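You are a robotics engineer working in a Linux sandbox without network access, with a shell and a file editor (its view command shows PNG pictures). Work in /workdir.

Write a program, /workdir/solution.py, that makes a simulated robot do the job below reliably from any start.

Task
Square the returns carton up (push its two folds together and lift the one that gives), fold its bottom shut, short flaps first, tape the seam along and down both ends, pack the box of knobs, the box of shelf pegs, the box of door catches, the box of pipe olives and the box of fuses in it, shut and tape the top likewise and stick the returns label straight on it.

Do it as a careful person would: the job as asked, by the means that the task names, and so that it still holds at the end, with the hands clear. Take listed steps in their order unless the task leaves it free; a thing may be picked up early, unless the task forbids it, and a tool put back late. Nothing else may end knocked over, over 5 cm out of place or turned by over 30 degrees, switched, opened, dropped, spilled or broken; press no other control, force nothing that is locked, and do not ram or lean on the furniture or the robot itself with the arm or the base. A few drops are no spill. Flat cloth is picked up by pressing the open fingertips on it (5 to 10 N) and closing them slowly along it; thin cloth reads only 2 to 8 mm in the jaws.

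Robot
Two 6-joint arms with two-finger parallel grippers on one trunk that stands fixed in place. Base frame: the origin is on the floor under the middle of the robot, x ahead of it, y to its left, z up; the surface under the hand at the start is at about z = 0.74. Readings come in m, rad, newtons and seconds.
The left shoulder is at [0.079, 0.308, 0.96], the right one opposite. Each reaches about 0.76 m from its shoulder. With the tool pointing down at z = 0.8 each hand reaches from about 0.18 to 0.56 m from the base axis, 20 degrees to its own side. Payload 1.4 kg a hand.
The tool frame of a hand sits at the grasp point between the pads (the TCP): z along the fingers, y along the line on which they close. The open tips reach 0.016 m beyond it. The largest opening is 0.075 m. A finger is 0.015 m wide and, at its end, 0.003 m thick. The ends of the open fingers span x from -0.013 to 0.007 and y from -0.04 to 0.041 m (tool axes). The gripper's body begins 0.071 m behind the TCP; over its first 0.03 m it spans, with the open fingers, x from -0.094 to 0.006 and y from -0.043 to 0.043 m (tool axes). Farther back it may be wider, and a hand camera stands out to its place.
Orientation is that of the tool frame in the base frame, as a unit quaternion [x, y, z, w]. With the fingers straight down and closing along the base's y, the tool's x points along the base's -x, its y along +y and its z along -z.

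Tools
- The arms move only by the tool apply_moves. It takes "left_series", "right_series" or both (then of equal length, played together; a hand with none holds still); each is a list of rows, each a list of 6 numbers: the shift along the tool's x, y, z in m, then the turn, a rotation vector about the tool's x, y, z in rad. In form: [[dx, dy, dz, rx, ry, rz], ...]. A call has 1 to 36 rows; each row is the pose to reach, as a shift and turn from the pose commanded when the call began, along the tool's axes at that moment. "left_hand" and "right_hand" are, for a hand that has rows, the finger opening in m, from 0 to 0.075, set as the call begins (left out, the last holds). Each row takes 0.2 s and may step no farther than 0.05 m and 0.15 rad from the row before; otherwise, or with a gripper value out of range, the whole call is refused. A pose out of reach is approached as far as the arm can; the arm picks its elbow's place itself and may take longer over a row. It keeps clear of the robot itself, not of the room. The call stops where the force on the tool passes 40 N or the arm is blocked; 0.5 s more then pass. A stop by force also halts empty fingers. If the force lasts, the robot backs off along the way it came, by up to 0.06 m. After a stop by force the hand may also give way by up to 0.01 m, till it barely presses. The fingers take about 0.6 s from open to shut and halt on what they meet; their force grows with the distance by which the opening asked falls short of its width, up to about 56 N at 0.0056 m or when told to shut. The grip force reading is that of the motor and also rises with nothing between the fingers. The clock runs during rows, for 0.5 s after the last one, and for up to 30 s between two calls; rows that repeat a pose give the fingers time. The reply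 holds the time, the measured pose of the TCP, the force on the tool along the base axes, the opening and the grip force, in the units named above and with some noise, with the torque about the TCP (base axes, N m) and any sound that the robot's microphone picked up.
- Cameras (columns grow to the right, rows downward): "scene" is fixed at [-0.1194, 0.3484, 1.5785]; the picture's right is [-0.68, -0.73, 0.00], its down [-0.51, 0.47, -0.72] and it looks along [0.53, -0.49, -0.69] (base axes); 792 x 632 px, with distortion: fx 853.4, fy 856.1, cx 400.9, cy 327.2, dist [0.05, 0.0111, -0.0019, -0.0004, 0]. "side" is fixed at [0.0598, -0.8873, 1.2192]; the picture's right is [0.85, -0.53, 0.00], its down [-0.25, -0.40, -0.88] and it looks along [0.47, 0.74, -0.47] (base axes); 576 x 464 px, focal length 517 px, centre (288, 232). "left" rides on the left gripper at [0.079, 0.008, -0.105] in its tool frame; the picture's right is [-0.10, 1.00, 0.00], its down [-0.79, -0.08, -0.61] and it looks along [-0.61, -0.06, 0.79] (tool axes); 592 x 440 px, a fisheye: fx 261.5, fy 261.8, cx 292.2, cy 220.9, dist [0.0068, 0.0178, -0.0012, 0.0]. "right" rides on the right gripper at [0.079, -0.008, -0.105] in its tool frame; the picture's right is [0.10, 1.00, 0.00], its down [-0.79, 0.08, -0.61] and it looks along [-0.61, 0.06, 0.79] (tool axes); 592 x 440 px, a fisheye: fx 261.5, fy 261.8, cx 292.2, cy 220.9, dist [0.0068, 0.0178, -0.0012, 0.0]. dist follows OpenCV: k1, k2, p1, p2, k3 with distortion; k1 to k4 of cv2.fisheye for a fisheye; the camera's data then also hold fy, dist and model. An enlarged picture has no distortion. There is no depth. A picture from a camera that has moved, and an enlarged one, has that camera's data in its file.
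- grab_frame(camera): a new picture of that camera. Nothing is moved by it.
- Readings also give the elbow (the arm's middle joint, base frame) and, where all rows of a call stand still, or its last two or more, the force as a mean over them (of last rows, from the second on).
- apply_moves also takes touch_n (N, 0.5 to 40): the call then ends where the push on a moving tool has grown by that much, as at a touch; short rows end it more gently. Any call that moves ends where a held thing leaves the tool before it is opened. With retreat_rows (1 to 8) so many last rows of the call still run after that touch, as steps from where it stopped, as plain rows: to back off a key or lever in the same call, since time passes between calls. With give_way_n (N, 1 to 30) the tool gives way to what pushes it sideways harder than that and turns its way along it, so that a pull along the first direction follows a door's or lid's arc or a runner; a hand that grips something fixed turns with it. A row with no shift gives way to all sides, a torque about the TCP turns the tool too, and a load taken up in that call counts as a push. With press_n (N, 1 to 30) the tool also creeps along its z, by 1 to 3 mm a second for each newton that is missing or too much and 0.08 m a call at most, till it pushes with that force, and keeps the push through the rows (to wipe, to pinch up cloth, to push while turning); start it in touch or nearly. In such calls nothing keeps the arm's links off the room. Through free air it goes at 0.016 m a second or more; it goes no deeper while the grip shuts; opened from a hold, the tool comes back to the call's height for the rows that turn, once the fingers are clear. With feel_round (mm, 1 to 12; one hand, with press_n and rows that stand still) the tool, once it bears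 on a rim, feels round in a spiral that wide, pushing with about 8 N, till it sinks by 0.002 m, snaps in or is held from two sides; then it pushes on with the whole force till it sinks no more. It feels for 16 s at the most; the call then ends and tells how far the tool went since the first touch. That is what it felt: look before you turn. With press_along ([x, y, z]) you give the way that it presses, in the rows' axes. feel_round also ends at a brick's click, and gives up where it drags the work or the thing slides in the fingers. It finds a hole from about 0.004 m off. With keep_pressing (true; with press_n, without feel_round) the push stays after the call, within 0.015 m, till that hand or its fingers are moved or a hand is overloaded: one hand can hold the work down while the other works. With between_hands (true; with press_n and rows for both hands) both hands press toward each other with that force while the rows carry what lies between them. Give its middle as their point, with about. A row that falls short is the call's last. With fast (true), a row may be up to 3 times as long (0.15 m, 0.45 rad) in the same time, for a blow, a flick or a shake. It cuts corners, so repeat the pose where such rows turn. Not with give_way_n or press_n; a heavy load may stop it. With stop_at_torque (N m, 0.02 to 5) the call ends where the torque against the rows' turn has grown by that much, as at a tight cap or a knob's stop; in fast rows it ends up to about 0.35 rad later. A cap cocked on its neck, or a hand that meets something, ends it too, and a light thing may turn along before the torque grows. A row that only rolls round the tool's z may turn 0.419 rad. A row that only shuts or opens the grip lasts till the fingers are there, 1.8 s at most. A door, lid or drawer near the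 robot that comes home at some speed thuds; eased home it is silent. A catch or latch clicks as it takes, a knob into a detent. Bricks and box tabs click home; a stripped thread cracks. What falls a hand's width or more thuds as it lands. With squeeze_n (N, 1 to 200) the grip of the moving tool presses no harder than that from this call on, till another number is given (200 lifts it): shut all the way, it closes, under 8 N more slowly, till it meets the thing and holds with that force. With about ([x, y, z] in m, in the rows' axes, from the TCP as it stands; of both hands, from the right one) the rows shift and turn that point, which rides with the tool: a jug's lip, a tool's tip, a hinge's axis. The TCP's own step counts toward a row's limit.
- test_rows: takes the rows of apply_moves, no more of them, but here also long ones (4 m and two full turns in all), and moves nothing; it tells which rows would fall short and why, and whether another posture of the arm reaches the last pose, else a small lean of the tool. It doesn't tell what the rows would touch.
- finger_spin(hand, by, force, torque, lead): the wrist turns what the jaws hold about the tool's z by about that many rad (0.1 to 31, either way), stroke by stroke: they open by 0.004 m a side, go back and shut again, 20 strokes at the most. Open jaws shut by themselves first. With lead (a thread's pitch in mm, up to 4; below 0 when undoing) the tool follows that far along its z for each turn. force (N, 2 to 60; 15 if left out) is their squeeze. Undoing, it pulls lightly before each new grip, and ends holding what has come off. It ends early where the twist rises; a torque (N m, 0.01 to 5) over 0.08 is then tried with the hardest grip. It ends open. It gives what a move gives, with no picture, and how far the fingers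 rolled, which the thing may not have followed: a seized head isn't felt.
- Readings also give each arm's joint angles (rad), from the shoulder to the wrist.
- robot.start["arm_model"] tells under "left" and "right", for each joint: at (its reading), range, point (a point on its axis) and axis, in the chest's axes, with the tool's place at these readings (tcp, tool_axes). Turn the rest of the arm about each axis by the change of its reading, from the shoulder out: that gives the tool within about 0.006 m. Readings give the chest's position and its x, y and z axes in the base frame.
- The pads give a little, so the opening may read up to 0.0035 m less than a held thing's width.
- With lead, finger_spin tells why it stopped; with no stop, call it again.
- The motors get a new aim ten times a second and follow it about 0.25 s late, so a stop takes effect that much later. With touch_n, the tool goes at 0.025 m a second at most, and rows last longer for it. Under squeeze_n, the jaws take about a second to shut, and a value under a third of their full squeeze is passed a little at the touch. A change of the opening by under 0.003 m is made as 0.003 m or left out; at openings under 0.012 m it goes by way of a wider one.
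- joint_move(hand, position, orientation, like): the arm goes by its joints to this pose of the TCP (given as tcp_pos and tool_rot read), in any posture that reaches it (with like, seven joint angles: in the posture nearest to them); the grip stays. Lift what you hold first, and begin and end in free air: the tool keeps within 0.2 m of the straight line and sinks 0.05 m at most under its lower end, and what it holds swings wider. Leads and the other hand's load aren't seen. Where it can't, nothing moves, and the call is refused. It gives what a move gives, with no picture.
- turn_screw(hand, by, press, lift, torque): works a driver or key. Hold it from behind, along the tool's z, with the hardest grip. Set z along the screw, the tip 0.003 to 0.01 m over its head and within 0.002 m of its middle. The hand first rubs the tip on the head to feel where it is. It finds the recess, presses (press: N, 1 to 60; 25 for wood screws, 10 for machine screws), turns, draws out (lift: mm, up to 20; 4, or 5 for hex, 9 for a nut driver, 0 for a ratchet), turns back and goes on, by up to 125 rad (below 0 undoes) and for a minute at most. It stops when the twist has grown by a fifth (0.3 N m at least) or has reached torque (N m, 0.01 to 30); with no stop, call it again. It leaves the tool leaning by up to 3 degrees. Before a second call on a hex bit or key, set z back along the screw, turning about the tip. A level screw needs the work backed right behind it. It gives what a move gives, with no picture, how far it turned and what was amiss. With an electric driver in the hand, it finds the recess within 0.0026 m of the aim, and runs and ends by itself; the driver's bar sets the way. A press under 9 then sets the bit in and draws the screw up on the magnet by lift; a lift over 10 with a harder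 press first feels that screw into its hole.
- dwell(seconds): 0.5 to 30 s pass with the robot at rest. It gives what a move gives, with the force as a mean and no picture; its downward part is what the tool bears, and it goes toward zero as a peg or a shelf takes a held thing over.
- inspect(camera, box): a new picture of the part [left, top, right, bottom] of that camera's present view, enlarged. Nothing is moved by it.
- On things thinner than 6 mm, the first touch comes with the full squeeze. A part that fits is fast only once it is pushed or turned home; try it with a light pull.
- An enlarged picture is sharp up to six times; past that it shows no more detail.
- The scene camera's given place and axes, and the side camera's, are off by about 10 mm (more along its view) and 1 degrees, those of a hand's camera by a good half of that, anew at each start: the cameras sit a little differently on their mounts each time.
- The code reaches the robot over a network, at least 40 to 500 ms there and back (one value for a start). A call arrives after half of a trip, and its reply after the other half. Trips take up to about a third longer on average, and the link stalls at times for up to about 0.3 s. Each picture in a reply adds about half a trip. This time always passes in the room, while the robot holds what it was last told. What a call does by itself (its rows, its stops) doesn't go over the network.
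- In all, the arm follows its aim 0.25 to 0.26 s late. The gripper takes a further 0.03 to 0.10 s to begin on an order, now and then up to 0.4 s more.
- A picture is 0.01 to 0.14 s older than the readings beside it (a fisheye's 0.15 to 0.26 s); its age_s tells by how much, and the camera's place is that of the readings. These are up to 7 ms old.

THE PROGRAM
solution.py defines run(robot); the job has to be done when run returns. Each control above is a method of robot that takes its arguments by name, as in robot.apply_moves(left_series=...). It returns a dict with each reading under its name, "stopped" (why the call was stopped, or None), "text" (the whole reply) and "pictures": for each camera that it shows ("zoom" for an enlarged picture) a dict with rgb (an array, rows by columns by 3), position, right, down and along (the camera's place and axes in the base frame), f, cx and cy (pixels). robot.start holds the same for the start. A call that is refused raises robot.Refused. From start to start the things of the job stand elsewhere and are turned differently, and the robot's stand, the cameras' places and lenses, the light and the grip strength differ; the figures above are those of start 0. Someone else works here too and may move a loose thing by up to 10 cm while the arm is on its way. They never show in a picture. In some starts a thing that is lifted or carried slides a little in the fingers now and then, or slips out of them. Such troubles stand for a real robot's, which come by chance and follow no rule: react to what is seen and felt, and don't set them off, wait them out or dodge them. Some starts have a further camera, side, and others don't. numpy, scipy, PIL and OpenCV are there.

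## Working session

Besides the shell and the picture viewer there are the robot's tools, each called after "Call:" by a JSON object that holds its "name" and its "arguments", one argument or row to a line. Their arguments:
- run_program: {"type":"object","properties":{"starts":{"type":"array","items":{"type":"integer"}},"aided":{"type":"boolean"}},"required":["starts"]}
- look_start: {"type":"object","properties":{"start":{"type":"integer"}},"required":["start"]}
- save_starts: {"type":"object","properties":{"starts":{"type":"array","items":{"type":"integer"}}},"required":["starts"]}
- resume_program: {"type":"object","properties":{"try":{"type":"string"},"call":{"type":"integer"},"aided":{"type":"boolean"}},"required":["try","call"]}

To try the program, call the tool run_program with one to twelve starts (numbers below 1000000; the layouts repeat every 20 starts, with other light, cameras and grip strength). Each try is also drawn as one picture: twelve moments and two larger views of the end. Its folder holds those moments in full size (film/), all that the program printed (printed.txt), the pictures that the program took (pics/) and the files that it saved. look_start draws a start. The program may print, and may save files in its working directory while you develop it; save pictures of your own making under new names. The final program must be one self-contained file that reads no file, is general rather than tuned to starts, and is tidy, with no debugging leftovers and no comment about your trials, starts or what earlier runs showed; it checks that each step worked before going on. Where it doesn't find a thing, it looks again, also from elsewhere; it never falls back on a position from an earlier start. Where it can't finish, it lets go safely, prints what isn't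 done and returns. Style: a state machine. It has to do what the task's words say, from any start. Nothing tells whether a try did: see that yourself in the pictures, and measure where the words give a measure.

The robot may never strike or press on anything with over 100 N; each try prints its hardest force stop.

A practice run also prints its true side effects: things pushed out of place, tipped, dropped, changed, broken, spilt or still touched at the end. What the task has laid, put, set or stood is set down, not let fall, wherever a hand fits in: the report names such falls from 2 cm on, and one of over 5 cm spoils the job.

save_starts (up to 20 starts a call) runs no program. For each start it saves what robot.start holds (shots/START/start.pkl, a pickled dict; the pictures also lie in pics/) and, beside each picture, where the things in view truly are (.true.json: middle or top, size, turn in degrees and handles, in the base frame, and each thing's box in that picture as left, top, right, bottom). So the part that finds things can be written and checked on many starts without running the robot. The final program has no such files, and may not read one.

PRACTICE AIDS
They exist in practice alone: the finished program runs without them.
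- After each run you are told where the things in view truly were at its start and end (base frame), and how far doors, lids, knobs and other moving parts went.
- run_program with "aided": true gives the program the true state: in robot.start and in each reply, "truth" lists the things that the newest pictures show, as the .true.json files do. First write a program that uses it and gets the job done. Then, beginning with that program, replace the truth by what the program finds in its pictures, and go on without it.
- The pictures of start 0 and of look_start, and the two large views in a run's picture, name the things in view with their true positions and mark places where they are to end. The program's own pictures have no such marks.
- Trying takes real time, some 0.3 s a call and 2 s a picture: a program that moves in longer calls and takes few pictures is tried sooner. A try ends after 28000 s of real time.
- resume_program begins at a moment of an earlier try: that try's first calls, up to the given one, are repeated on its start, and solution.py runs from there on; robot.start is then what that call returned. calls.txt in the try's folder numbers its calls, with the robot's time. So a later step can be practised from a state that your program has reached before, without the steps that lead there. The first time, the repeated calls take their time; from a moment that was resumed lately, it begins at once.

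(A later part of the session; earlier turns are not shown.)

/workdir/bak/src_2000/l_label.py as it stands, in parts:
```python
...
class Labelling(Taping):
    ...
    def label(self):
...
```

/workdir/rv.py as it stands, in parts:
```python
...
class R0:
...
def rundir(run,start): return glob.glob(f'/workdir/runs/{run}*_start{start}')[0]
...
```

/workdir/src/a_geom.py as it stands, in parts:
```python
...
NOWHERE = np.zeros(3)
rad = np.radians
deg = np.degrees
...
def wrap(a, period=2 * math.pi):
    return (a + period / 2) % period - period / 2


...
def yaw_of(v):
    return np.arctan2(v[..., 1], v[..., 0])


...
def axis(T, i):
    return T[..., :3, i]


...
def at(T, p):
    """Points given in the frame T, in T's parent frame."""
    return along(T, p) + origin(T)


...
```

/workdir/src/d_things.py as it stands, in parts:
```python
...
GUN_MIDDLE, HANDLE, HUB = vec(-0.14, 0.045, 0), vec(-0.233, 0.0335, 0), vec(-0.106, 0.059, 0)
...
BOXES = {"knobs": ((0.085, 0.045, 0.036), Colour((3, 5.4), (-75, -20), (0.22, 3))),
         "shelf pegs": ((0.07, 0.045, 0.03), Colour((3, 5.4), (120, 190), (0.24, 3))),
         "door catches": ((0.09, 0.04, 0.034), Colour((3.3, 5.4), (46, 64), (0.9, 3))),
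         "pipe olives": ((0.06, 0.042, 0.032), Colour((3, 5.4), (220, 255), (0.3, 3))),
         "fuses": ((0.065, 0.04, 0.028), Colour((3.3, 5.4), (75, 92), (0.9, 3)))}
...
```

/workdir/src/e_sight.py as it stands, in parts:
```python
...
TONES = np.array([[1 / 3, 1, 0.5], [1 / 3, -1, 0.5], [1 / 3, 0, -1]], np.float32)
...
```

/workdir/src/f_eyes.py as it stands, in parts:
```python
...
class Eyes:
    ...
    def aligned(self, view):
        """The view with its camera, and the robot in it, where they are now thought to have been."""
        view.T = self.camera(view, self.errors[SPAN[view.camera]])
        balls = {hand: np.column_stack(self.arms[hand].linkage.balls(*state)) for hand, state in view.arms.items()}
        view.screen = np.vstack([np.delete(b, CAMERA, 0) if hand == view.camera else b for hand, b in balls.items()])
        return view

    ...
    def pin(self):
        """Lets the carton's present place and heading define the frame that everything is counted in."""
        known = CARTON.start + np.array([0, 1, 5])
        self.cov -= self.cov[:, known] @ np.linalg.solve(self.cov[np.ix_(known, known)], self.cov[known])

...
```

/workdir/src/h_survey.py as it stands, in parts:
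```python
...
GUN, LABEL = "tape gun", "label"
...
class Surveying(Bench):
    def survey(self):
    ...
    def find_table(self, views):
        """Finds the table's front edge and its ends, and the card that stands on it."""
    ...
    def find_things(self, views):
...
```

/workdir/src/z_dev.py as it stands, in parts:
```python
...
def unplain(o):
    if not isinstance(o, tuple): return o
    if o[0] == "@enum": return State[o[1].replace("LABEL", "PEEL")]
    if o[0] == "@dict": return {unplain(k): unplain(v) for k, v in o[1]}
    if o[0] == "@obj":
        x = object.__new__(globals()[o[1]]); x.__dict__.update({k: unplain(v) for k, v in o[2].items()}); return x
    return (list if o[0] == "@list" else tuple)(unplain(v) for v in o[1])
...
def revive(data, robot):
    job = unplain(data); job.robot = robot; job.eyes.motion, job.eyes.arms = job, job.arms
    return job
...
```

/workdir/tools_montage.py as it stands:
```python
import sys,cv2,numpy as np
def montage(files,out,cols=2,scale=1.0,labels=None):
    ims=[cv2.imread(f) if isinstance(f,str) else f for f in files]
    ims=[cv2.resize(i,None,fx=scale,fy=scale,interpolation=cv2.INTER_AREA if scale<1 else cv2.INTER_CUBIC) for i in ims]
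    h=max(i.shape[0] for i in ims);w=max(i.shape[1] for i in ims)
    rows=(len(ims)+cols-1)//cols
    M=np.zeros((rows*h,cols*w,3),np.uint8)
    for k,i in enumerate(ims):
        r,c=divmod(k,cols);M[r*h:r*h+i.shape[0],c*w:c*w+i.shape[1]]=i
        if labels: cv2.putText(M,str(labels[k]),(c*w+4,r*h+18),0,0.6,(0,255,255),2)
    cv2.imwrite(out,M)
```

Call:
{"name": "run_program", "arguments": {
  "starts": [41,42,43,46,48,51,52,54,55,58],
  "aided": true
}}

```text
start 41: the program ran to its end; ended at 34 s after 31 calls; force stops 0; side effects: none; picture: runs/060_start41/film.png
truly, at the start (base frame, m): returns carton middle [0.477, -0.344, 0.742], turned -82.0 degrees; box of knobs middle [0.54, -0.133, 0.758], turned 134.0 degrees; returns carton inside top [0.433, -0.35, 0.828], turned -82.0 degrees; box of shelf pegs middle [0.439, 0.0, 0.755], turned -163.0 degrees; box of door catches middle [0.485, 0.133, 0.757], turned -170.0 degrees; box of pipe olives middle [0.576, -0.022, 0.756], turned -120.0 degrees; box of fuses middle [0.682, -0.095, 0.754], turned -15.0 degrees; returns label middle [0.672, 0.044, 0.815], turned -76.0 degrees; returns carton left bottom flap middle [0.383, -0.321, 0.749], turned to 0.0 degrees (shut 90.0, open 0.0); returns carton front bottom flap middle [0.384, -0.357, 0.742], turned to 0.0 degrees (shut 90.0, open 0.0); returns carton left wall middle [0.472, -0.309, 0.749], turned to 2.0 degrees (shut 90.0, open 0.0); returns carton left top flap middle [0.561, -0.297, 0.749], turned to 0.0 degrees (shut 90.0, open 0.0); returns carton front top flap middle [0.57, -0.331, 0.742], turned to 0.0 degrees (shut 90.0, open 0.0); returns carton back bottom flap middle [0.407, -0.525, 0.752], turned to 0.0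 degrees (shut 90.0, open 0.0); returns carton back wall middle [0.5, -0.512, 0.752], turned to 178.0 degrees (shut 90.0, open 0.0); returns carton right bottom flap middle [0.415, -0.559, 0.745], turned to -0.0 degrees (shut 90.0, open 0.0)
truly, at the end (base frame, m): returns carton middle [0.477, -0.344, 0.742], turned -82.0 degrees; box of knobs middle [0.54, -0.133, 0.758], turned 134.0 degrees; returns carton inside top [0.433, -0.35, 0.828], turned -82.0 degrees; box of shelf pegs middle [0.439, 0.0, 0.755], turned -163.0 degrees; box of door catches middle [0.485, 0.133, 0.757], turned -170.0 degrees; box of pipe olives middle [0.576, -0.022, 0.756], turned -120.0 degrees; box of fuses middle [0.682, -0.095, 0.754], turned -15.0 degrees; returns label middle [0.672, 0.044, 0.815], turned -76.0 degrees; returns carton right bottom flap middle [0.415, -0.559, 0.745], turned to -0.0 degrees (shut 90.0, open 0.0); returns carton back bottom flap middle [0.407, -0.525, 0.752], turned to 0.0 degrees (shut 90.0, open 0.0); returns carton right wall middle [0.505, -0.547, 0.745], turned to 2.0 degrees (shut 90.0, open 0.0); returns carton back wall middle [0.5, -0.512, 0.752], turned to 178.0 degrees (shut 90.0, open 0.0); returns carton right top flap middle [0.594, -0.535, 0.745], turned to -0.0 degrees (shut 90.0, open 0.0); returns carton back top flap middle [0.593, -0.5, 0.752], turned to 0.0 degrees (shut 90.0, open 0.0); returns carton front bottom flap middle [0.384, -0.357, 0.742], turned to 0.0 degrees (shut 90.0, open 0.0); red tape gun middle [0.608, -0.713, 0.769], turned 17.0 degrees
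truly, parts that move: returns carton left bottom flap turns from 90 (shut) to 0 (open) degrees: 0 at the start, 0 to 0 on the way, 0 at the end; returns carton front bottom flap turns from 90 (shut) to 0 (open) degrees: 0 at the start, 0 to 0 on the way, 0 at the end; returns carton left wall turns from 90 (shut) to 0 (open) degrees: 2 at the start, 2 to 2 on the way, 2 at the end; returns carton left top flap turns from 90 (shut) to 0 (open) degrees: 0 at the start, 0 to 0 on the way, 0 at the end; returns carton front top flap turns from 90 (shut) to 0 (open) degrees: 0 at the start, 0 to 0 on the way, 0 at the end; returns carton back bottom flap turns from 90 (shut) to 0 (open) degrees: 0 at the start, 0 to 0 on the way, 0 at the end; returns carton back wall turns from 90 (shut) to 0 (open) degrees: 178 at the start, 178 to 178 on the way, 178 at the end; returns carton right bottom flap turns from 90 (shut) to 0 (open) degrees: -0 at the start, -0 to -0 on the way, -0 at the end

start 42: the program ran to its end; ended at 39 s after 31 calls; force stops 0; side effects: none; picture: runs/060_start42/film.png
truly, at the start (base frame, m): returns carton middle [0.492, -0.187, 0.742], turned -71.0 degrees; box of knobs middle [0.366, -0.014, 0.758], turned 0.0 degrees; returns carton inside top [0.45, -0.201, 0.828], turned -71.0 degrees; box of shelf pegs middle [0.457, 0.068, 0.755], turned -19.0 degrees; box of door catches middle [0.416, 0.155, 0.757], turned 171.0 degrees; box of pipe olives middle [0.362, 0.07, 0.756], turned -69.0 degrees; box of fuses middle [0.649, -0.008, 0.754], turned 135.0 degrees; returns label middle [0.606, 0.123, 0.815], turned -64.0 degrees; returns carton left bottom flap middle [0.396, -0.182, 0.749], turned to 0.0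 degrees (shut 90.0, open 0.0); returns carton front bottom flap middle [0.403, -0.217, 0.742], turned to 0.0 degrees (shut 90.0, open 0.0); returns carton left wall middle [0.481, -0.153, 0.749], turned to 2.0 degrees (shut 90.0, open 0.0); returns carton back bottom flap middle [0.457, -0.378, 0.752], turned to 0.0 degrees (shut 90.0, open 0.0); returns carton right bottom flap middle [0.472, -0.41, 0.745], turned to -0.0 degrees (shut 90.0, open 0.0); returns carton back wall middle [0.546, -0.348, 0.752], turned to 178.0 degrees (shut 90.0, open 0.0); returns carton left top flap middle [0.566, -0.125, 0.749], turned to 0.0 degrees (shut 90.0, open 0.0); returns carton front top flap middle [0.581, -0.157, 0.742], turned to 0.0 degrees (shut 90.0, open 0.0)
truly, at the end (base frame, m): returns carton middle [0.492, -0.187, 0.742], turned -71.0 degrees; box of knobs middle [0.366, -0.014, 0.758], turned 0.0 degrees; returns carton inside top [0.45, -0.201, 0.828], turned -71.0 degrees; box of shelf pegs middle [0.457, 0.068, 0.755], turned -19.0 degrees; box of door catches middle [0.416, 0.155, 0.757], turned 171.0 degrees; box of pipe olives middle [0.362, 0.07, 0.756], turned -69.0 degrees; box of fuses middle [0.649, -0.008, 0.754], turned 135.0 degrees; returns label middle [0.606, 0.123, 0.815], turned -64.0 degrees; red tape gun middle [0.567, -0.556, 0.769], turned 16.0 degrees; returns carton right bottom flap middle [0.472, -0.41, 0.745], turned to -0.0 degrees (shut 90.0, open 0.0); returns carton back bottom flap middle [0.457, -0.378, 0.752], turned to 0.0 degrees (shut 90.0, open 0.0); label feeder middle [0.63, 0.134, 0.777], turned -64.0 degrees; returns carton right wall middle [0.558, -0.381, 0.745], turned to 2.0 degrees (shut 90.0, open 0.0);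 returns carton back wall middle [0.546, -0.348, 0.752], turned to 178.0 degrees (shut 90.0, open 0.0); returns carton left wall middle [0.481, -0.153, 0.749], turned to 2.0 degrees (shut 90.0, open 0.0); returns carton left bottom flap middle [0.396, -0.182, 0.749], turned to 0.0 degrees (shut 90.0, open 0.0)
truly, parts that move: returns carton left bottom flap turns from 90 (shut) to 0 (open) degrees: 0 at the start, 0 to 0 on the way, 0 at the end; returns carton front bottom flap turns from 90 (shut) to 0 (open) degrees: 0 at the start, 0 to 0 on the way, 0 at the end; returns carton left wall turns from 90 (shut) to 0 (open) degrees: 2 at the start, 2 to 2 on the way, 2 at the end; returns carton back bottom flap turns from 90 (shut) to 0 (open) degrees: 0 at the start, 0 to 0 on the way, 0 at the end; returns carton right bottom flap turns from 90 (shut) to 0 (open) degrees: -0 at the start, -0 to -0 on the way, -0 at the end; returns carton back wall turns from 90 (shut) to 0 (open) degrees: 178 at the start, 178 to 178 on the way, 178 at the end; returns carton left top flap turns from 90 (shut) to 0 (open) degrees: 0 at the start, 0 to 0 on the way, 0 at the end; returns carton front top flap turns from 90 (shut) to 0 (open) degrees: 0 at the start, 0 to 0 on the way, 0 at the end

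start 43: the program ran to its end; ended at 48 s after 31 calls; force stops 0; side effects: none; picture: runs/060_start43/film.png
truly, at the start (base frame, m): returns carton middle [0.408, -0.199, 0.742], turned -70.0 degrees; box of knobs middle [0.345, 0.019, 0.758], turned 7.0 degrees; returns carton inside top [0.367, -0.214, 0.828], turned -70.0 degrees; box of shelf pegs middle [0.455, 0.074, 0.755], turned 13.0 degrees; box of door catches middle [0.402, 0.175, 0.757], turned -140.0 degrees; box of pipe olives middle [0.479, 0.0, 0.756], turned 5.0 degrees; box of fuses middle [0.591, -0.034, 0.754], turned -157.0 degrees; returns label middle [0.589, 0.101, 0.815], turned -53.0 degrees; returns carton left bottom flap middle [0.312, -0.197, 0.749], turned to 0.0 degrees (shut 90.0, open 0.0); returns carton front bottom flap middle [0.32, -0.231, 0.742], turned to 0.0 degrees (shut 90.0, open 0.0); returns carton left wall middle [0.396, -0.166, 0.749], turned to 2.0 degrees (shut 90.0, open 0.0); returns carton left top flap middle [0.481, -0.135, 0.749], turned to 0.0 degrees (shut 90.0, open 0.0); returns carton front top flap middle [0.497, -0.166, 0.742], turned to 0.0 degrees (shut 90.0, open 0.0); returns carton back bottom flap middle [0.379, -0.391, 0.752], turned to 0.0 degrees (shut 90.0, open 0.0); returns carton back wall middle [0.467, -0.358, 0.752], turned to 178.0 degrees (shut 90.0, open 0.0); returns carton right bottom flap middle [0.395, -0.422, 0.745], turned to -0.0 degrees (shut 90.0, open 0.0)
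truly, at the end (base frame, m): returns carton middle [0.408, -0.199, 0.742], turned -70.0 degrees; box of knobs middle [0.345, 0.019, 0.758], turned 7.0 degrees; returns carton inside top [0.367, -0.214, 0.828], turned -70.0 degrees; box of shelf pegs middle [0.455, 0.074, 0.755], turned 13.0 degrees; box of door catches middle [0.402, 0.175, 0.757], turned -140.0 degrees; box of pipe olives middle [0.479, 0.0, 0.756], turned 5.0 degrees; box of fuses middle [0.591, -0.034, 0.754], turned -157.0 degrees; returns label middle [0.589, 0.101, 0.815], turned -53.0 degrees; red tape gun middle [0.486, -0.644, 0.769], turned 13.0 degrees; returns carton right bottom flap middle [0.395, -0.422, 0.745], turned to -0.0 degrees (shut 90.0, open 0.0); returns carton back bottom flap middle [0.379, -0.391, 0.752], turned to 0.0 degrees (shut 90.0, open 0.0); returns carton right wall middle [0.479, -0.391, 0.745], turned to 2.0 degrees (shut 90.0, open 0.0); label feeder middle [0.609, 0.117, 0.777], turned -53.0 degrees; returns carton back wall middle [0.467, -0.358, 0.752], turned to 178.0 degrees (shut 90.0, open 0.0); returns carton right top flap middle [0.564, -0.36, 0.745], turned to -0.0 degrees (shut 90.0, open 0.0); returns carton back top flap middle [0.555, -0.326, 0.752], turned to 0.0 degrees (shut 90.0, open 0.0)
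truly, parts that move: returns carton left bottom flap turns from 90 (shut) to 0 (open) degrees: 0 at the start, 0 to 0 on the way, 0 at the end; returns carton front bottom flap turns from 90 (shut) to 0 (open) degrees: 0 at the start, 0 to 0 on the way, 0 at the end; returns carton left wall turns from 90 (shut) to 0 (open) degrees: 2 at the start, 2 to 2 on the way, 2 at the end; returns carton left top flap turns from 90 (shut) to 0 (open) degrees: 0 at the start, 0 to 0 on the way, 0 at the end; returns carton front top flap turns from 90 (shut) to 0 (open) degrees: 0 at the start, 0 to 0 on the way, 0 at the end; returns carton back bottom flap turns from 90 (shut) to 0 (open) degrees: 0 at the start, 0 to 0 on the way, 0 at the end; returns carton back wall turns from 90 (shut) to 0 (open) degrees: 178 at the start, 178 to 178 on the way, 178 at the end; returns carton right bottom flap turns from 90 (shut) to 0 (open) degrees: -0 at the start, -0 to -0 on the way, -0 at the end

start 46: the program ran to its end; ended at 43 s after 30 calls; force stops 0; side effects: none; picture: runs/060_start46/film.png
truly, at the start (base frame, m): returns carton middle [0.461, -0.215, 0.742], turned -65.0 degrees; box of knobs middle [0.468, 0.015, 0.758], turned 83.0 degrees; returns carton inside top [0.421, -0.234, 0.828], turned -65.0 degrees; box of shelf pegs middle [0.454, 0.145, 0.755], turned 133.0 degrees; box of door catches middle [0.374, 0.012, 0.757], turned -123.0 degrees; box of pipe olives middle [0.744, -0.113, 0.756], turned 114.0 degrees; box of fuses middle [0.617, -0.077, 0.754], turned -147.0 degrees; returns label middle [0.597, 0.097, 0.815], turned -79.0 degrees; returns carton left bottom flap middle [0.365, -0.221, 0.749], turned to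 0.0 degrees (shut 90.0, open 0.0); returns carton front bottom flap middle [0.376, -0.255, 0.742], turned to 0.0 degrees (shut 90.0, open 0.0); returns carton left wall middle [0.446, -0.183, 0.749], turned to 2.0 degrees (shut 90.0, open 0.0); returns carton left top flap middle [0.527, -0.144, 0.749], turned to 0.0 degrees (shut 90.0, open 0.0); returns carton back bottom flap middle [0.449, -0.408, 0.752], turned to 0.0 degrees (shut 90.0, open 0.0); returns carton front top flap middle [0.546, -0.174, 0.742], turned to 0.0 degrees (shut 90.0, open 0.0); returns carton back wall middle [0.534, -0.368, 0.752], turned to 178.0 degrees (shut 90.0, open 0.0); returns carton right bottom flap middle [0.468, -0.438, 0.745], turned to -0.0 degrees (shut 90.0, open 0.0)
truly, at the end (base frame, m): returns carton middle [0.461, -0.215, 0.742], turned -65.0 degrees; box of knobs middle [0.468, 0.015, 0.758], turned 83.0 degrees; returns carton inside top [0.421, -0.234, 0.828], turned -65.0 degrees; box of shelf pegs middle [0.454, 0.145, 0.755], turned 133.0 degrees; box of door catches middle [0.374, 0.012, 0.757], turned -123.0 degrees; box of pipe olives middle [0.744, -0.113, 0.756], turned 114.0 degrees; box of fuses middle [0.617, -0.077, 0.754], turned -147.0 degrees; returns label middle [0.597, 0.097, 0.815], turned -79.0 degrees; returns carton right bottom flap middle [0.468, -0.438, 0.745], turned to -0.0 degrees (shut 90.0, open 0.0); returns carton back bottom flap middle [0.449, -0.408, 0.752], turned to 0.0 degrees (shut 90.0, open 0.0); red tape gun middle [0.627, -0.639, 0.769], turned 29.0 degrees; returns carton right wall middle [0.549, -0.4, 0.745], turned to 2.0 degrees (shut 90.0, open 0.0); returns carton back wall middle [0.534, -0.368, 0.752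], turned to 178.0 degrees (shut 90.0, open 0.0); label feeder middle [0.623, 0.102, 0.777], turned -79.0 degrees; returns carton back top flap middle [0.619, -0.328, 0.752], turned to 0.0 degrees (shut 90.0, open 0.0); returns carton front bottom flap middle [0.376, -0.255, 0.742], turned to 0.0 degrees (shut 90.0, open 0.0)
truly, parts that move: returns carton left bottom flap turns from 90 (shut) to 0 (open) degrees: 0 at the start, 0 to 0 on the way, 0 at the end; returns carton front bottom flap turns from 90 (shut) to 0 (open) degrees: 0 at the start, 0 to 0 on the way, 0 at the end; returns carton left wall turns from 90 (shut) to 0 (open) degrees: 2 at the start, 2 to 2 on the way, 2 at the end; returns carton left top flap turns from 90 (shut) to 0 (open) degrees: 0 at the start, 0 to 0 on the way, 0 at the end; returns carton back bottom flap turns from 90 (shut) to 0 (open) degrees: 0 at the start, 0 to 0 on the way, 0 at the end; returns carton front top flap turns from 90 (shut) to 0 (open) degrees: 0 at the start, 0 to 0 on the way, 0 at the end; returns carton back wall turns from 90 (shut) to 0 (open) degrees: 178 at the start, 178 to 178 on the way, 178 at the end; returns carton right bottom flap turns from 90 (shut) to 0 (open) degrees: -0 at the start, -0 to -0 on the way, -0 at the end

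start 48: the program ran to its end; ended at 51 s after 31 calls; force stops 0; side effects: none; picture: runs/060_start48/film.png
truly, at the start (base frame, m): box of knobs middle [0.345, -0.139, 0.758], turned -49.0 degrees; returns carton inside top [0.486, -0.146, 0.828], turned -89.0 degrees; box of shelf pegs middle [0.346, 0.013, 0.755], turned -14.0 degrees; box of door catches middle [0.372, 0.133, 0.757], turned 95.0 degrees; box of pipe olives middle [0.453, 0.036, 0.756], turned -56.0 degrees; box of fuses middle [0.475, 0.164, 0.754], turned 127.0 degrees; returns label middle [0.621, 0.092, 0.815], turned -123.0 degrees; returns carton front bottom flap middle [0.437, -0.147, 0.742], turned to 0.0 degrees (shut 90.0, open 0.0); returns carton left bottom flap middle [0.441, -0.112, 0.749], turned to 0.0 degrees (shut 90.0, open 0.0); returns carton back bottom flap middle [0.439, -0.317, 0.752], turned to 0.0 degrees (shut 90.0, open 0.0); returns carton left wall middle [0.531, -0.111, 0.749], turned to 2.0 degrees (shut 90.0, open 0.0); returns carton right bottom flap middle [0.443, -0.352, 0.745], turned to -0.0 degrees (shut 90.0, open 0.0); returns carton back wall middle [0.533, -0.316, 0.752], turned to 178.0 degrees (shut 90.0, open 0.0); returns carton right wall middle [0.533, -0.351, 0.745], turned to 2.0 degrees (shut 90.0, open 0.0); returns carton left top flap middle [0.621, -0.11, 0.749], turned to 0.0 degrees (shut 90.0, open 0.0); returns carton front top flap middle [0.625, -0.145, 0.742], turned to 0.0 degrees (shut 90.0, open 0.0)
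truly, at the end (base frame, m): returns carton middle [0.531, -0.146, 0.742], turned -89.0 degrees; box of knobs middle [0.345, -0.139, 0.758], turned -49.0 degrees; returns carton inside top [0.486, -0.146, 0.828], turned -89.0 degrees; box of shelf pegs middle [0.346, 0.013, 0.755], turned -14.0 degrees; box of door catches middle [0.372, 0.133, 0.757], turned 95.0 degrees; box of pipe olives middle [0.453, 0.036, 0.756], turned -56.0 degrees; box of fuses middle [0.475, 0.164, 0.754], turned 127.0 degrees; returns label middle [0.621, 0.092, 0.815], turned -123.0 degrees; red tape gun middle [0.547, -0.571, 0.769], turned -13.0 degrees; label feeder middle [0.643, 0.078, 0.777], turned -123.0 degrees; returns carton right bottom flap middle [0.443, -0.352, 0.745], turned to -0.0 degrees (shut 90.0, open 0.0); returns carton left bottom flap middle [0.441, -0.112, 0.749], turned to 0.0 degrees (shut 90.0, open 0.0); returns carton back bottom flap middle [0.439, -0.317, 0.752], turned to 0.0 degrees (shut 90.0, open 0.0); returns carton right wall middle [0.533, -0.351, 0.745], turned to 2.0 degrees (shut 90.0, open 0.0); returns carton left wall middle [0.531, -0.111, 0.749], turned to 2.0 degrees (shut 90.0, open 0.0); returns carton front bottom flap middle [0.437, -0.147, 0.742], turned to 0.0 degrees (shut 90.0, open 0.0)
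truly, parts that move: returns carton front bottom flap turns from 90 (shut) to 0 (open) degrees: 0 at the start, 0 to 0 on the way, 0 at the end; returns carton left bottom flap turns from 90 (shut) to 0 (open) degrees: 0 at the start, 0 to 0 on the way, 0 at the end; returns carton back bottom flap turns from 90 (shut) to 0 (open) degrees: 0 at the start, 0 to 0 on the way, 0 at the end; returns carton left wall turns from 90 (shut) to 0 (open) degrees: 2 at the start, 2 to 2 on the way, 2 at the end; returns carton right bottom flap turns from 90 (shut) to 0 (open) degrees: -0 at the start, -0 to -0 on the way, -0 at the end; returns carton back wall turns from 90 (shut) to 0 (open) degrees: 178 at the start, 178 to 178 on the way, 178 at the end; returns carton right wall turns from 90 (shut) to 0 (open) degrees: 2 at the start, 2 to 2 on the way, 2 at the end; returns carton left top flap turns from 90 (shut) to 0 (open) degrees: 0 at the start, 0 to 0 on the way, 0 at the end

start 51: the program ran to its end; ended at 42 s after 32 calls; force stops 0; side effects: none; picture: runs/060_start51/film.png
truly, at the start (base frame, m): returns carton middle [0.412, -0.087, 0.742], turned -71.0 degrees; box of knobs middle [0.235, 0.152, 0.758], turned 3.0 degrees; returns carton inside top [0.37, -0.102, 0.828], turned -71.0 degrees; box of shelf pegs middle [0.405, 0.196, 0.755], turned 133.0 degrees; box of door catches middle [0.383, 0.318, 0.757], turned -26.0 degrees; box of pipe olives middle [0.606, 0.094, 0.756], turned -140.0 degrees; box of fuses middle [0.359, 0.104, 0.754], turned -20.0 degrees; returns label middle [0.521, 0.219, 0.815], turned -95.0 degrees; returns carton left bottom flap middle [0.316, -0.084, 0.749], turned to 0.0 degrees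 (shut 90.0, open 0.0); returns carton front bottom flap middle [0.324, -0.118, 0.742], turned to 0.0 degrees (shut 90.0, open 0.0); returns carton left wall middle [0.401, -0.054, 0.749], turned to 2.0 degrees (shut 90.0, open 0.0); returns carton back bottom flap middle [0.379, -0.279, 0.752], turned to 0.0 degrees (shut 90.0, open 0.0); label feeder middle [0.547, 0.217, 0.777], turned -95.0 degrees; returns carton back wall middle [0.468, -0.248, 0.752], turned to 178.0 degrees (shut 90.0, open 0.0); returns carton left top flap middle [0.486, -0.025, 0.749], turned to 0.0 degrees (shut 90.0, open 0.0); returns carton right bottom flap middle [0.394, -0.311, 0.745], turned to -0.0 degrees (shut 90.0, open 0.0)
truly, at the end (base frame, m): returns carton middle [0.412, -0.087, 0.742], turned -71.0 degrees; box of knobs middle [0.235, 0.152, 0.758], turned 3.0 degrees; returns carton inside top [0.37, -0.102, 0.828], turned -71.0 degrees; box of shelf pegs middle [0.405, 0.196, 0.755], turned 133.0 degrees; box of door catches middle [0.383, 0.318, 0.757], turned -26.0 degrees; box of pipe olives middle [0.606, 0.094, 0.756], turned -140.0 degrees; box of fuses middle [0.359, 0.104, 0.754], turned -20.0 degrees; returns label middle [0.521, 0.219, 0.815], turned -95.0 degrees; red tape gun middle [0.374, -0.509, 0.769], turned 0.0 degrees; label feeder middle [0.547, 0.217, 0.777], turned -95.0 degrees; returns carton left wall middle [0.401, -0.054, 0.749], turned to 2.0 degrees (shut 90.0, open 0.0); returns carton left top flap middle [0.486, -0.025, 0.749], turned to 0.0 degrees (shut 90.0, open 0.0); returns carton left bottom flap middle [0.316, -0.084, 0.749], turned to 0.0 degrees (shut 90.0, open 0.0); returns carton front top flap middle [0.501, -0.057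, 0.742], turned to 0.0 degrees (shut 90.0, open 0.0); returns carton right bottom flap middle [0.394, -0.311, 0.745], turned to -0.0 degrees (shut 90.0, open 0.0); returns carton front bottom flap middle [0.324, -0.118, 0.742], turned to 0.0 degrees (shut 90.0, open 0.0)
truly, parts that move: returns carton left bottom flap turns from 90 (shut) to 0 (open) degrees: 0 at the start, 0 to 0 on the way, 0 at the end; returns carton front bottom flap turns from 90 (shut) to 0 (open) degrees: 0 at the start, 0 to 0 on the way, 0 at the end; returns carton left wall turns from 90 (shut) to 0 (open) degrees: 2 at the start, 2 to 2 on the way, 2 at the end; returns carton back bottom flap turns from 90 (shut) to 0 (open) degrees: 0 at the start, 0 to 0 on the way, 0 at the end; returns carton back wall turns from 90 (shut) to 0 (open) degrees: 178 at the start, 178 to 178 on the way, 178 at the end; returns carton left top flap turns from 90 (shut) to 0 (open) degrees: 0 at the start, 0 to 0 on the way, 0 at the end; returns carton right bottom flap turns from 90 (shut) to 0 (open) degrees: -0 at the start, -0 to -0 on the way, -0 at the end; returns carton right wall turns from 90 (shut) to 0 (open) degrees: 2 at the start, 2 to 2 on the way, 2 at the end

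start 52: the program ran to its end; ended at 43 s after 31 calls; force stops 0; side effects: none; picture: runs/060_start52/film.png
truly, at the start (base frame, m): returns carton middle [0.483, -0.29, 0.742], turned -94.0 degrees; box of knobs middle [0.518, -0.107, 0.758], turned 167.0 degrees; returns carton inside top [0.438, -0.287, 0.828], turned -94.0 degrees; box of shelf pegs middle [0.391, 0.078, 0.755], turned 121.0 degrees; box of door catches middle [0.533, -0.006, 0.757], turned -25.0 degrees; box of pipe olives middle [0.422, -0.017, 0.756], turned -57.0 degrees; box of fuses middle [0.711, -0.164, 0.754], turned -100.0 degrees; returns label middle [0.658, 0.033, 0.815], turned -68.0 degrees; returns carton left bottom flap middle [0.395, -0.249, 0.749], turned to 0.0 degrees (shut 90.0, open 0.0); returns carton front bottom flap middle [0.389, -0.284, 0.742], turned to 0.0 degrees (shut 90.0, open 0.0); returns carton left wall middle [0.485, -0.255, 0.749], turned to 2.0 degrees (shut 90.0, open 0.0); returns carton back bottom flap middle [0.378, -0.453, 0.752], turned to 0.0 degrees (shut 90.0, open 0.0); returns carton right bottom flap middle [0.379, -0.489, 0.745], turned to -0.0 degrees (shut 90.0, open 0.0); returns carton back wall middle [0.472, -0.459, 0.752], turned to 178.0 degrees (shut 90.0, open 0.0); returns carton left top flap middle [0.575, -0.261, 0.749], turned to 0.0 degrees (shut 90.0, open 0.0); returns carton front top flap middle [0.576, -0.296, 0.742], turned to 0.0 degrees (shut 90.0, open 0.0)
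truly, at the end (base frame, m): box of knobs middle [0.518, -0.107, 0.758], turned 167.0 degrees; returns carton inside top [0.438, -0.287, 0.828], turned -94.0 degrees; box of shelf pegs middle [0.391, 0.078, 0.755], turned 121.0 degrees; box of door catches middle [0.533, -0.006, 0.757], turned -25.0 degrees; box of pipe olives middle [0.422, -0.017, 0.756], turned -57.0 degrees; box of fuses middle [0.711, -0.164, 0.754], turned -100.0 degrees; returns label middle [0.658, 0.033, 0.815], turned -68.0 degrees; returns carton right bottom flap middle [0.379, -0.489, 0.745], turned to -0.0 degrees (shut 90.0, open 0.0); returns carton right wall middle [0.469, -0.495, 0.745], turned to 2.0 degrees (shut 90.0, open 0.0); returns carton back bottom flap middle [0.378, -0.453, 0.752], turned to 0.0 degrees (shut 90.0, open 0.0); returns carton back wall middle [0.472, -0.459, 0.752], turned to 178.0 degrees (shut 90.0, open 0.0); returns carton right top flap middle [0.559, -0.5, 0.745], turned to -0.0 degrees (shut 90.0, open 0.0); red tape gun middle [0.575, -0.752, 0.769], turned 19.0 degrees; returns carton back top flap middle [0.565, -0.466, 0.752], turned to 0.0 degrees (shut 90.0, open 0.0); returns carton front bottom flap middle [0.389, -0.284, 0.742], turned to 0.0 degrees (shut 90.0, open 0.0); label feeder middle [0.682, 0.043, 0.777], turned -68.0 degrees
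truly, parts that move: returns carton left bottom flap turns from 90 (shut) to 0 (open) degrees: 0 at the start, 0 to 0 on the way, 0 at the end; returns carton front bottom flap turns from 90 (shut) to 0 (open) degrees: 0 at the start, 0 to 0 on the way, 0 at the end; returns carton left wall turns from 90 (shut) to 0 (open) degrees: 2 at the start, 2 to 2 on the way, 2 at the end; returns carton back bottom flap turns from 90 (shut) to 0 (open) degrees: 0 at the start, 0 to 0 on the way, 0 at the end; returns carton right bottom flap turns from 90 (shut) to 0 (open) degrees: -0 at the start, -0 to -0 on the way, -0 at the end; returns carton back wall turns from 90 (shut) to 0 (open) degrees: 178 at the start, 178 to 178 on the way, 178 at the end; returns carton left top flap turns from 90 (shut) to 0 (open) degrees: 0 at the start, 0 to 0 on the way, 0 at the end; returns carton front top flap turns from 90 (shut) to 0 (open) degrees: 0 at the start, 0 to 0 on the way, 0 at the end

start 54: the program ran to its end; ended at 55 s after 31 calls; force stops 0; side effects: none; picture: runs/060_start54/film.png
truly, at the start (base frame, m): returns carton middle [0.525, -0.245, 0.742], turned -90.0 degrees; box of knobs middle [0.392, -0.064, 0.758], turned 102.0 degrees; returns carton inside top [0.48, -0.245, 0.828], turned -90.0 degrees; box of shelf pegs middle [0.48, 0.031, 0.755], turned -96.0 degrees; box of door catches middle [0.405, 0.15, 0.757], turned -128.0 degrees; box of pipe olives middle [0.543, 0.146, 0.756], turned -153.0 degrees; box of fuses middle [0.723, -0.115, 0.754], turned 86.0 degrees; returns label middle [0.63, 0.055, 0.815], turned -90.0 degrees; returns carton left bottom flap middle [0.435, -0.21, 0.749], turned to 0.0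 degrees (shut 90.0, open 0.0); returns carton front bottom flap middle [0.431, -0.245, 0.742], turned to 0.0 degrees (shut 90.0, open 0.0); returns carton left wall middle [0.525, -0.21, 0.749], turned to 2.0 degrees (shut 90.0, open 0.0); returns carton back bottom flap middle [0.431, -0.415, 0.752], turned to 0.0 degrees (shut 90.0, open 0.0); returns carton right bottom flap middle [0.435, -0.45, 0.745], turned to -0.0 degrees (shut 90.0, open 0.0); returns carton back wall middle [0.525, -0.415, 0.752], turned to 178.0 degrees (shut 90.0, open 0.0); returns carton left top flap middle [0.615, -0.21, 0.749], turned to 0.0 degrees (shut 90.0, open 0.0); returns carton front top flap middle [0.619, -0.245, 0.742], turned to 0.0 degrees (shut 90.0, open 0.0)
truly, at the end (base frame, m): returns carton middle [0.525, -0.245, 0.742], turned -90.0 degrees; box of knobs middle [0.392, -0.064, 0.758], turned 102.0 degrees; returns carton inside top [0.48, -0.245, 0.828], turned -90.0 degrees; box of shelf pegs middle [0.48, 0.031, 0.755], turned -96.0 degrees; box of door catches middle [0.405, 0.15, 0.757], turned -128.0 degrees; box of pipe olives middle [0.543, 0.146, 0.756], turned -153.0 degrees; box of fuses middle [0.723, -0.115, 0.754], turned 86.0 degrees; returns label middle [0.63, 0.055, 0.815], turned -90.0 degrees; returns carton right bottom flap middle [0.435, -0.45, 0.745], turned to -0.0 degrees (shut 90.0, open 0.0); red tape gun middle [0.549, -0.666, 0.769], turned 10.0 degrees; returns carton back bottom flap middle [0.431, -0.415, 0.752], turned to 0.0 degrees (shut 90.0, open 0.0); returns carton right wall middle [0.525, -0.45, 0.745], turned to 2.0 degrees (shut 90.0, open 0.0); returns carton back wall middle [0.525, -0.415, 0.752], turned to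 178.0 degrees (shut 90.0, open 0.0); returns carton right top flap middle [0.615, -0.45, 0.745], turned to -0.0 degrees (shut 90.0, open 0.0); returns carton back top flap middle [0.619, -0.415, 0.752], turned to 0.0 degrees (shut 90.0, open 0.0); label feeder middle [0.656, 0.055, 0.777], turned -90.0 degrees
truly, parts that move: returns carton left bottom flap turns from 90 (shut) to 0 (open) degrees: 0 at the start, 0 to 0 on the way, 0 at the end; returns carton front bottom flap turns from 90 (shut) to 0 (open) degrees: 0 at the start, 0 to 0 on the way, 0 at the end; returns carton left wall turns from 90 (shut) to 0 (open) degrees: 2 at the start, 2 to 2 on the way, 2 at the end; returns carton back bottom flap turns from 90 (shut) to 0 (open) degrees: 0 at the start, 0 to 0 on the way, 0 at the end; returns carton right bottom flap turns from 90 (shut) to 0 (open) degrees: -0 at the start, -0 to -0 on the way, -0 at the end; returns carton back wall turns from 90 (shut) to 0 (open) degrees: 178 at the start, 178 to 178 on the way, 178 at the end; returns carton left top flap turns from 90 (shut) to 0 (open) degrees: 0 at the start, 0 to 0 on the way, 0 at the end; returns carton front top flap turns from 90 (shut) to 0 (open) degrees: 0 at the start, 0 to 0 on the way, 0 at the end

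start 55: the program ran to its end; ended at 35 s after 29 calls; force stops 0; side effects: none; picture: runs/060_start55/film.png
truly, at the start (base frame, m): returns carton middle [0.379, -0.229, 0.742], turned -85.0 degrees; box of knobs middle [0.343, -0.007, 0.758], turned 2.0 degrees; returns carton inside top [0.334, -0.233, 0.828], turned -85.0 degrees; box of shelf pegs middle [0.319, 0.079, 0.755], turned 111.0 degrees; box of door catches middle [0.38, 0.232, 0.757], turned -67.0 degrees; box of pipe olives middle [0.452, 0.06, 0.756], turned 81.0 degrees; box of fuses middle [0.468, -0.03, 0.754], turned 16.0 degrees; returns label middle [0.546, 0.141, 0.815], turned -88.0 degrees; returns carton left bottom flap middle [0.286, -0.202, 0.749], turned to 0.0 degrees (shut 90.0, open 0.0); returns carton front bottom flap middle [0.285, -0.238, 0.742], turned to 0.0 degrees (shut 90.0, open 0.0); returns carton left wall middle [0.375, -0.194, 0.749], turned to 2.0 degrees (shut 90.0, open 0.0); returns carton back bottom flap middle [0.302, -0.407, 0.752], turned to 0.0 degrees (shut 90.0, open 0.0); returns carton back wall middle [0.395, -0.398, 0.752], turned to 178.0 degrees (shut 90.0, open 0.0); returns carton left top flap middle [0.465, -0.185, 0.749], turned to 0.0 degrees (shut 90.0, open 0.0); returns carton front top flap middle [0.472, -0.22, 0.742], turned to 0.0 degrees (shut 90.0, open 0.0); returns carton right bottom flap middle [0.309, -0.441, 0.745], turned to -0.0 degrees (shut 90.0, open 0.0)
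truly, at the end (base frame, m): returns carton middle [0.379, -0.229, 0.742], turned -85.0 degrees; box of knobs middle [0.343, -0.007, 0.758], turned 2.0 degrees; returns carton inside top [0.334, -0.233, 0.828], turned -85.0 degrees; box of shelf pegs middle [0.319, 0.079, 0.755], turned 111.0 degrees; box of door catches middle [0.38, 0.232, 0.757], turned -67.0 degrees; box of pipe olives middle [0.452, 0.06, 0.756], turned 81.0 degrees; box of fuses middle [0.468, -0.03, 0.754], turned 16.0 degrees; returns label middle [0.546, 0.141, 0.815], turned -88.0 degrees; red tape gun middle [0.437, -0.638, 0.769], turned 11.0 degrees; returns carton right wall middle [0.398, -0.433, 0.745], turned to 2.0 degrees (shut 90.0, open 0.0); returns carton right bottom flap middle [0.309, -0.441, 0.745], turned to -0.0 degrees (shut 90.0, open 0.0); returns carton back wall middle [0.395, -0.398, 0.752], turned to 178.0 degrees (shut 90.0, open 0.0); returns carton back bottom flap middle [0.302, -0.407, 0.752], turned to 0.0 degrees (shut 90.0, open 0.0); label feeder middle [0.572, 0.142, 0.777], turned -88.0 degrees; returns carton right top flap middle [0.488, -0.424, 0.745], turned to -0.0 degrees (shut 90.0, open 0.0); returns carton back top flap middle [0.488, -0.389, 0.752], turned to 0.0 degrees (shut 90.0, open 0.0)
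truly, parts that move: returns carton left bottom flap turns from 90 (shut) to 0 (open) degrees: 0 at the start, 0 to 0 on the way, 0 at the end; returns carton front bottom flap turns from 90 (shut) to 0 (open) degrees: 0 at the start, 0 to 0 on the way, 0 at the end; returns carton left wall turns from 90 (shut) to 0 (open) degrees: 2 at the start, 2 to 2 on the way, 2 at the end; returns carton back bottom flap turns from 90 (shut) to 0 (open) degrees: 0 at the start, 0 to 0 on the way, 0 at the end; returns carton back wall turns from 90 (shut) to 0 (open) degrees: 178 at the start, 178 to 178 on the way, 178 at the end; returns carton left top flap turns from 90 (shut) to 0 (open) degrees: 0 at the start, 0 to 0 on the way, 0 at the end; returns carton front top flap turns from 90 (shut) to 0 (open) degrees: 0 at the start, 0 to 0 on the way, 0 at the end; returns carton right bottom flap turns from 90 (shut) to 0 (open) degrees: -0 at the start, -0 to -0 on the way, -0 at the end

start 58: the program ran to its end; ended at 39 s after 31 calls; force stops 0; side effects: none; picture: runs/060_start58/film.png
truly, at the start (base frame, m): returns carton middle [0.525, -0.195, 0.742], turned -90.0 degrees; box of knobs middle [0.425, 0.224, 0.758], turned 18.0 degrees; returns carton inside top [0.48, -0.195, 0.828], turned -90.0 degrees; box of shelf pegs middle [0.53, 0.147, 0.755], turned -121.0 degrees; box of door catches middle [0.398, 0.058, 0.757], turned -54.0 degrees; box of pipe olives middle [0.5, -0.017, 0.756], turned 0.0 degrees; box of fuses middle [0.66, -0.037, 0.754], turned 147.0 degrees; returns label middle [0.63, 0.105, 0.815], turned -90.0 degrees; returns carton left bottom flap middle [0.435, -0.16, 0.749], turned to 0.0 degrees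 (shut 90.0, open 0.0); returns carton front bottom flap middle [0.431, -0.195, 0.742], turned to 0.0 degrees (shut 90.0, open 0.0); returns carton left wall middle [0.525, -0.16, 0.749], turned to 2.0 degrees (shut 90.0, open 0.0); returns carton back bottom flap middle [0.431, -0.365, 0.752], turned to 0.0 degrees (shut 90.0, open 0.0); returns carton right bottom flap middle [0.435, -0.4, 0.745], turned to -0.0 degrees (shut 90.0, open 0.0); returns carton back wall middle [0.525, -0.365, 0.752], turned to 178.0 degrees (shut 90.0, open 0.0); returns carton left top flap middle [0.615, -0.16, 0.749], turned to 0.0 degrees (shut 90.0, open 0.0); returns carton front top flap middle [0.619, -0.195, 0.742], turned to 0.0 degrees (shut 90.0, open 0.0)
truly, at the end (base frame, m): returns carton middle [0.525, -0.195, 0.742], turned -90.0 degrees; box of knobs middle [0.425, 0.224, 0.758], turned 18.0 degrees; returns carton inside top [0.48, -0.195, 0.828], turned -90.0 degrees; box of shelf pegs middle [0.53, 0.147, 0.755], turned -121.0 degrees; box of door catches middle [0.398, 0.058, 0.757], turned -54.0 degrees; box of pipe olives middle [0.5, -0.017, 0.756], turned 0.0 degrees; box of fuses middle [0.66, -0.037, 0.754], turned 147.0 degrees; returns label middle [0.63, 0.105, 0.815], turned -90.0 degrees; red tape gun middle [0.549, -0.616, 0.769], turned 10.0 degrees; returns carton right bottom flap middle [0.435, -0.4, 0.745], turned to -0.0 degrees (shut 90.0, open 0.0); returns carton back bottom flap middle [0.431, -0.365, 0.752], turned to 0.0 degrees (shut 90.0, open 0.0); returns carton right wall middle [0.525, -0.4, 0.745], turned to 2.0 degrees (shut 90.0, open 0.0); returns carton back wall middle [0.525, -0.365, 0.752], turned to 178.0 degrees (shut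 90.0, open 0.0); label feeder middle [0.656, 0.105, 0.777], turned -90.0 degrees; returns carton right top flap middle [0.615, -0.4, 0.745], turned to -0.0 degrees (shut 90.0, open 0.0); returns carton back top flap middle [0.619, -0.365, 0.752], turned to 0.0 degrees (shut 90.0, open 0.0)
truly, parts that move: returns carton left bottom flap turns from 90 (shut) to 0 (open) degrees: 0 at the start, 0 to 0 on the way, 0 at the end; returns carton front bottom flap turns from 90 (shut) to 0 (open) degrees: 0 at the start, 0 to 0 on the way, 0 at the end; returns carton left wall turns from 90 (shut) to 0 (open) degrees: 2 at the start, 2 to 2 on the way, 2 at the end; returns carton back bottom flap turns from 90 (shut) to 0 (open) degrees: 0 at the start, 0 to 0 on the way, 0 at the end; returns carton right bottom flap turns from 90 (shut) to 0 (open) degrees: -0 at the start, -0 to -0 on the way, -0 at the end; returns carton back wall turns from 90 (shut) to 0 (open) degrees: 178 at the start, 178 to 178 on the way, 178 at the end; returns carton left top flap turns from 90 (shut) to 0 (open) degrees: 0 at the start, 0 to 0 on the way, 0 at the end; returns carton front top flap turns from 90 (shut) to 0 (open) degrees: 0 at the start, 0 to 0 on the way, 0 at the end
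```

```bash
cd /workdir
for s in 41 42 43 46 48 51 52 54 55 58; do echo -n "$s: "; grep -E "see (learn|flat)" runs/060_start$s/trace.txt | awk '{printf "%s%s ", $4, substr($6,2)}'; echo; done
cat > tmp/sv.py <<'E'
"""offline survey: ./py tmp/sv.py START..."""
from rv import *
import devlib as D
GUNT={41:(.608,-.713,17),42:(.567,-.556,16),43:(.486,-.644,13),46:(.627,-.639,29),48:(.547,-.571,-13),51:(.374,-.509,0),52:(.575,-.752,19),54:(.549,-.666,10),55:(.437,-.638,11),58:(.549,-.616,10)}
LEFT=[.33,.23,.31,.33,.28,.32,.27,.39,.29,.37,.32,.42,.22,.37,.28,.32,.32,.40,.33,.32]
def load(s,side=True):
    d=pickle.load(open(rundir('060',s)+'/survey.pkl','rb'));job=revive(d['job'],R0());views=unplain(d['views'])
    for v,im in zip(views,d['images']):
        v.rgb=cv2.imdecode(im,1);v.tone=np.log(cv2.GaussianBlur(v.rgb.astype(np.float32),(0,0),0.7)+8)@TONES
    job.eyes.pin();job.room.pop('unseen')
    views=[job.eyes.aligned(v) for v in views if side or v.camera!='side']
    return job,views
def truth(s):
    T=D.truth(s%20);out={n:(*T['box of '+n]['centre'][:2],T['box of '+n]['yaw']) for n in BOXES}
    out[LABEL]=(*T['returns label']['centre'][:2],T['returns label']['yaw']+90);out[GUN]=GUNT[s];return out
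if __name__=='__main__':
  import rv
  rv.note=lambda *a:None
  for s in map(int,sys.argv[1:]):
    t0=time.time();job,views=load(s,s%2==0);T=truth(s);res={}
    def show(label,views,fit): res[label.split(' ',1)[1]]=fit
    job.show=show;job.find=lambda n:None
    job.find_table(views);job.find_things(views)
    o=f"{s} t{time.time()-t0:.0f} front {job.table[0][0]:.2f} L{job.table[1][1]-LEFT[s%20]:+.2f} W{job.table[1][1]-job.table[1][0]:.2f} card {'card' in job.room:d}"
    for n,f in res.items():
        if f is None: o+=f" | {n[:4]} NONE";continue
        p=at(f.thing.T,GUN_MIDDLE if n==GUN else NOWHERE);e=(p[:2]-T[n][:2])*1000
        o+=f" | {n[:4]} {f.share:.2f} {e[0]:.0f},{e[1]:.0f},{deg(wrap(yaw_of(axis(f.thing.T,0))-rad(T[n][2]),f.thing.period)):.0f}"
    print(o,flush=True)
E
cat > svall.sh <<'E'
#!/bin/bash
cd /workdir; (./py tmp/sv.py 41 42 43 46 48 > tmp/s_a.txt 2>&1 & ./py tmp/sv.py 51 52 54 55 58 > tmp/s_b.txt 2>&1; wait); cat tmp/s_a.txt tmp/s_b.txt
E
chmod +x svall.sh; ./svall.sh
```

```text
41: sc.99 le.98 ri.00 le.98 ri.96 le.96 ri.99 le.97 ri.98 le.96 ri.99 le.87 ri.99 le.86 ri.87 sc.93 si.99 
42: sc.97 le.96 ri.98 le.94 ri.99 le.99 ri.99 le.96 ri.00 le.96 ri.99 le.89 ri.95 le.90 ri.67 sc.94 si.94 
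43: sc.96 le.93 ri.00 le.88 ri.95 le.81 ri.90 le.98 ri.94 le.99 ri.94 le.93 ri.97 le.85 ri.62 sc.99 si.96 
46: sc.00 le.96 ri.00 le.88 ri.97 le.99 ri.96 le.90 ri.96 le.92 ri.93 le.84 ri.00 le.85 ri.00 sc.87 si.98 
48: sc.97 le.95 ri.00 le.92 ri.96 le.91 ri.93 le.00 ri.95 le.98 ri.94 le.88 ri.92 le.90 ri.65 sc.97 si.91 
51: sc.00 le.93 ri.98 le.95 ri.98 le.98 ri.98 le.90 ri.99 le.92 ri.99 le.94 ri.00 le.92 ri.00 sc.90 si.95 
52: sc.99 le.94 ri.98 le.94 ri.96 le.96 ri.95 le.95 ri.99 le.96 ri.99 le.88 ri.98 le.77 ri.88 sc.00 si.99 
54: sc.98 le.95 ri.00 le.94 ri.99 le.97 ri.00 le.95 ri.00 le.98 ri.99 le.96 ri.00 le.93 ri.00 sc.96 si.96 
55: sc.97 le.93 ri.96 le.98 ri.83 le.89 ri.97 le.94 ri.97 le.98 ri.97 le.86 ri.93 le.87 ri.92 sc.94 si.86 
58: sc.92 le.95 ri.98 le.98 ri.98 le.99 ri.97 le.94 ri.96 le.99 ri.99 le.84 ri.94 le.95 ri.74 sc.92 si.97 
41 t7 front 0.36 L-0.01 W1.12 card 1 | tape 0.89 2,-5,-0 | knob 0.97 -1,1,-0 | shel 0.85 -2,3,-1 | door 0.63 -1,3,-0 | pipe 0.92 -2,4,1 | fuse NONE | labe 0.86 -1,3,-0
42 t8 front 0.29 L-0.00 W1.17 card 1 | tape 0.87 9,-1,1 | knob 1.00 0,2,0 | shel 0.84 1,2,0 | door 0.64 1,0,-1 | pipe 0.96 -0,2,1 | fuse 0.55 1,5,-1 | labe 0.81 1,3,-0
43 t9 front 0.28 L-0.02 W1.19 card 1 | tape 0.90 1,-3,1 | knob 0.86 -5,0,-0 | shel 0.75 -4,1,1 | door 0.83 -3,0,1 | pipe 0.94 -3,1,-0 | fuse 0.61 -4,3,-3 | labe 0.98 -4,3,-0
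46 t9 front 0.33 L+0.00 W1.17 card 1 | tape 0.93 6,-1,0 | knob 0.92 1,4,0 | shel 0.69 1,3,-0 | door 0.76 -0,3,0 | pipe 0.74 1,3,2 | fuse 0.77 -1,5,-1 | labe 0.87 1,4,0
48 t9 front 0.28 L+0.03 W1.19 card 1 | tape 0.72 -1,-7,1 | knob 0.99 -3,-0,1 | shel 0.91 -3,0,-0 | door 0.56 -4,1,3 | pipe 0.85 -1,0,-0 | fuse 0.64 -2,1,-0 | labe 0.93 -3,1,0
51 t10 front 0.18 L-0.00 W1.19 card 1 | tape 0.94 2,-4,0 | knob 0.86 -2,-0,-0 | shel 0.92 -3,-1,0 | door 0.63 -2,-1,0 | pipe 0.91 -3,-1,-1 | fuse 0.76 -2,-1,-0 | labe 0.99 -4,-1,-0
52 t9 front 0.33 L+0.01 W0.96 card 1 | tape 0.92 3,-5,1 | knob 0.83 -1,1,-1 | shel 0.75 -1,2,1 | door 0.43 -1,1,2 | pipe 0.75 -2,3,1 | fuse NONE | labe 0.97 -2,3,-0
54 t7 front 0.33 L-0.01 W0.96 card 1 | tape 0.94 1,-3,0 | knob 0.96 -2,2,-0 | shel 0.90 -1,3,0 | door 0.70 -0,2,1 | pipe 0.90 -1,4,-0 | fuse 0.44 -3,3,5 | labe 1.00 -1,5,-0
55 t9 front 0.23 L-0.00 W1.17 card 1 | tape 0.71 -3,-5,-1 | knob 1.00 -4,2,-0 | shel 0.99 -4,3,0 | door NONE | pipe 0.87 -3,1,-1 | fuse 0.67 -3,0,-0 | labe 1.00 -2,1,0
58 t9 front 0.33 L-0.01 W1.20 card 1 | tape 0.94 -1,-7,0 | knob 0.75 -1,-1,-1 | shel 0.93 -2,-1,-1 | door 0.70 -2,-1,1 | pipe 0.94 -3,-2,0 | fuse 0.64 -3,-2,-1 | labe 0.89 -3,-1,-0
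```

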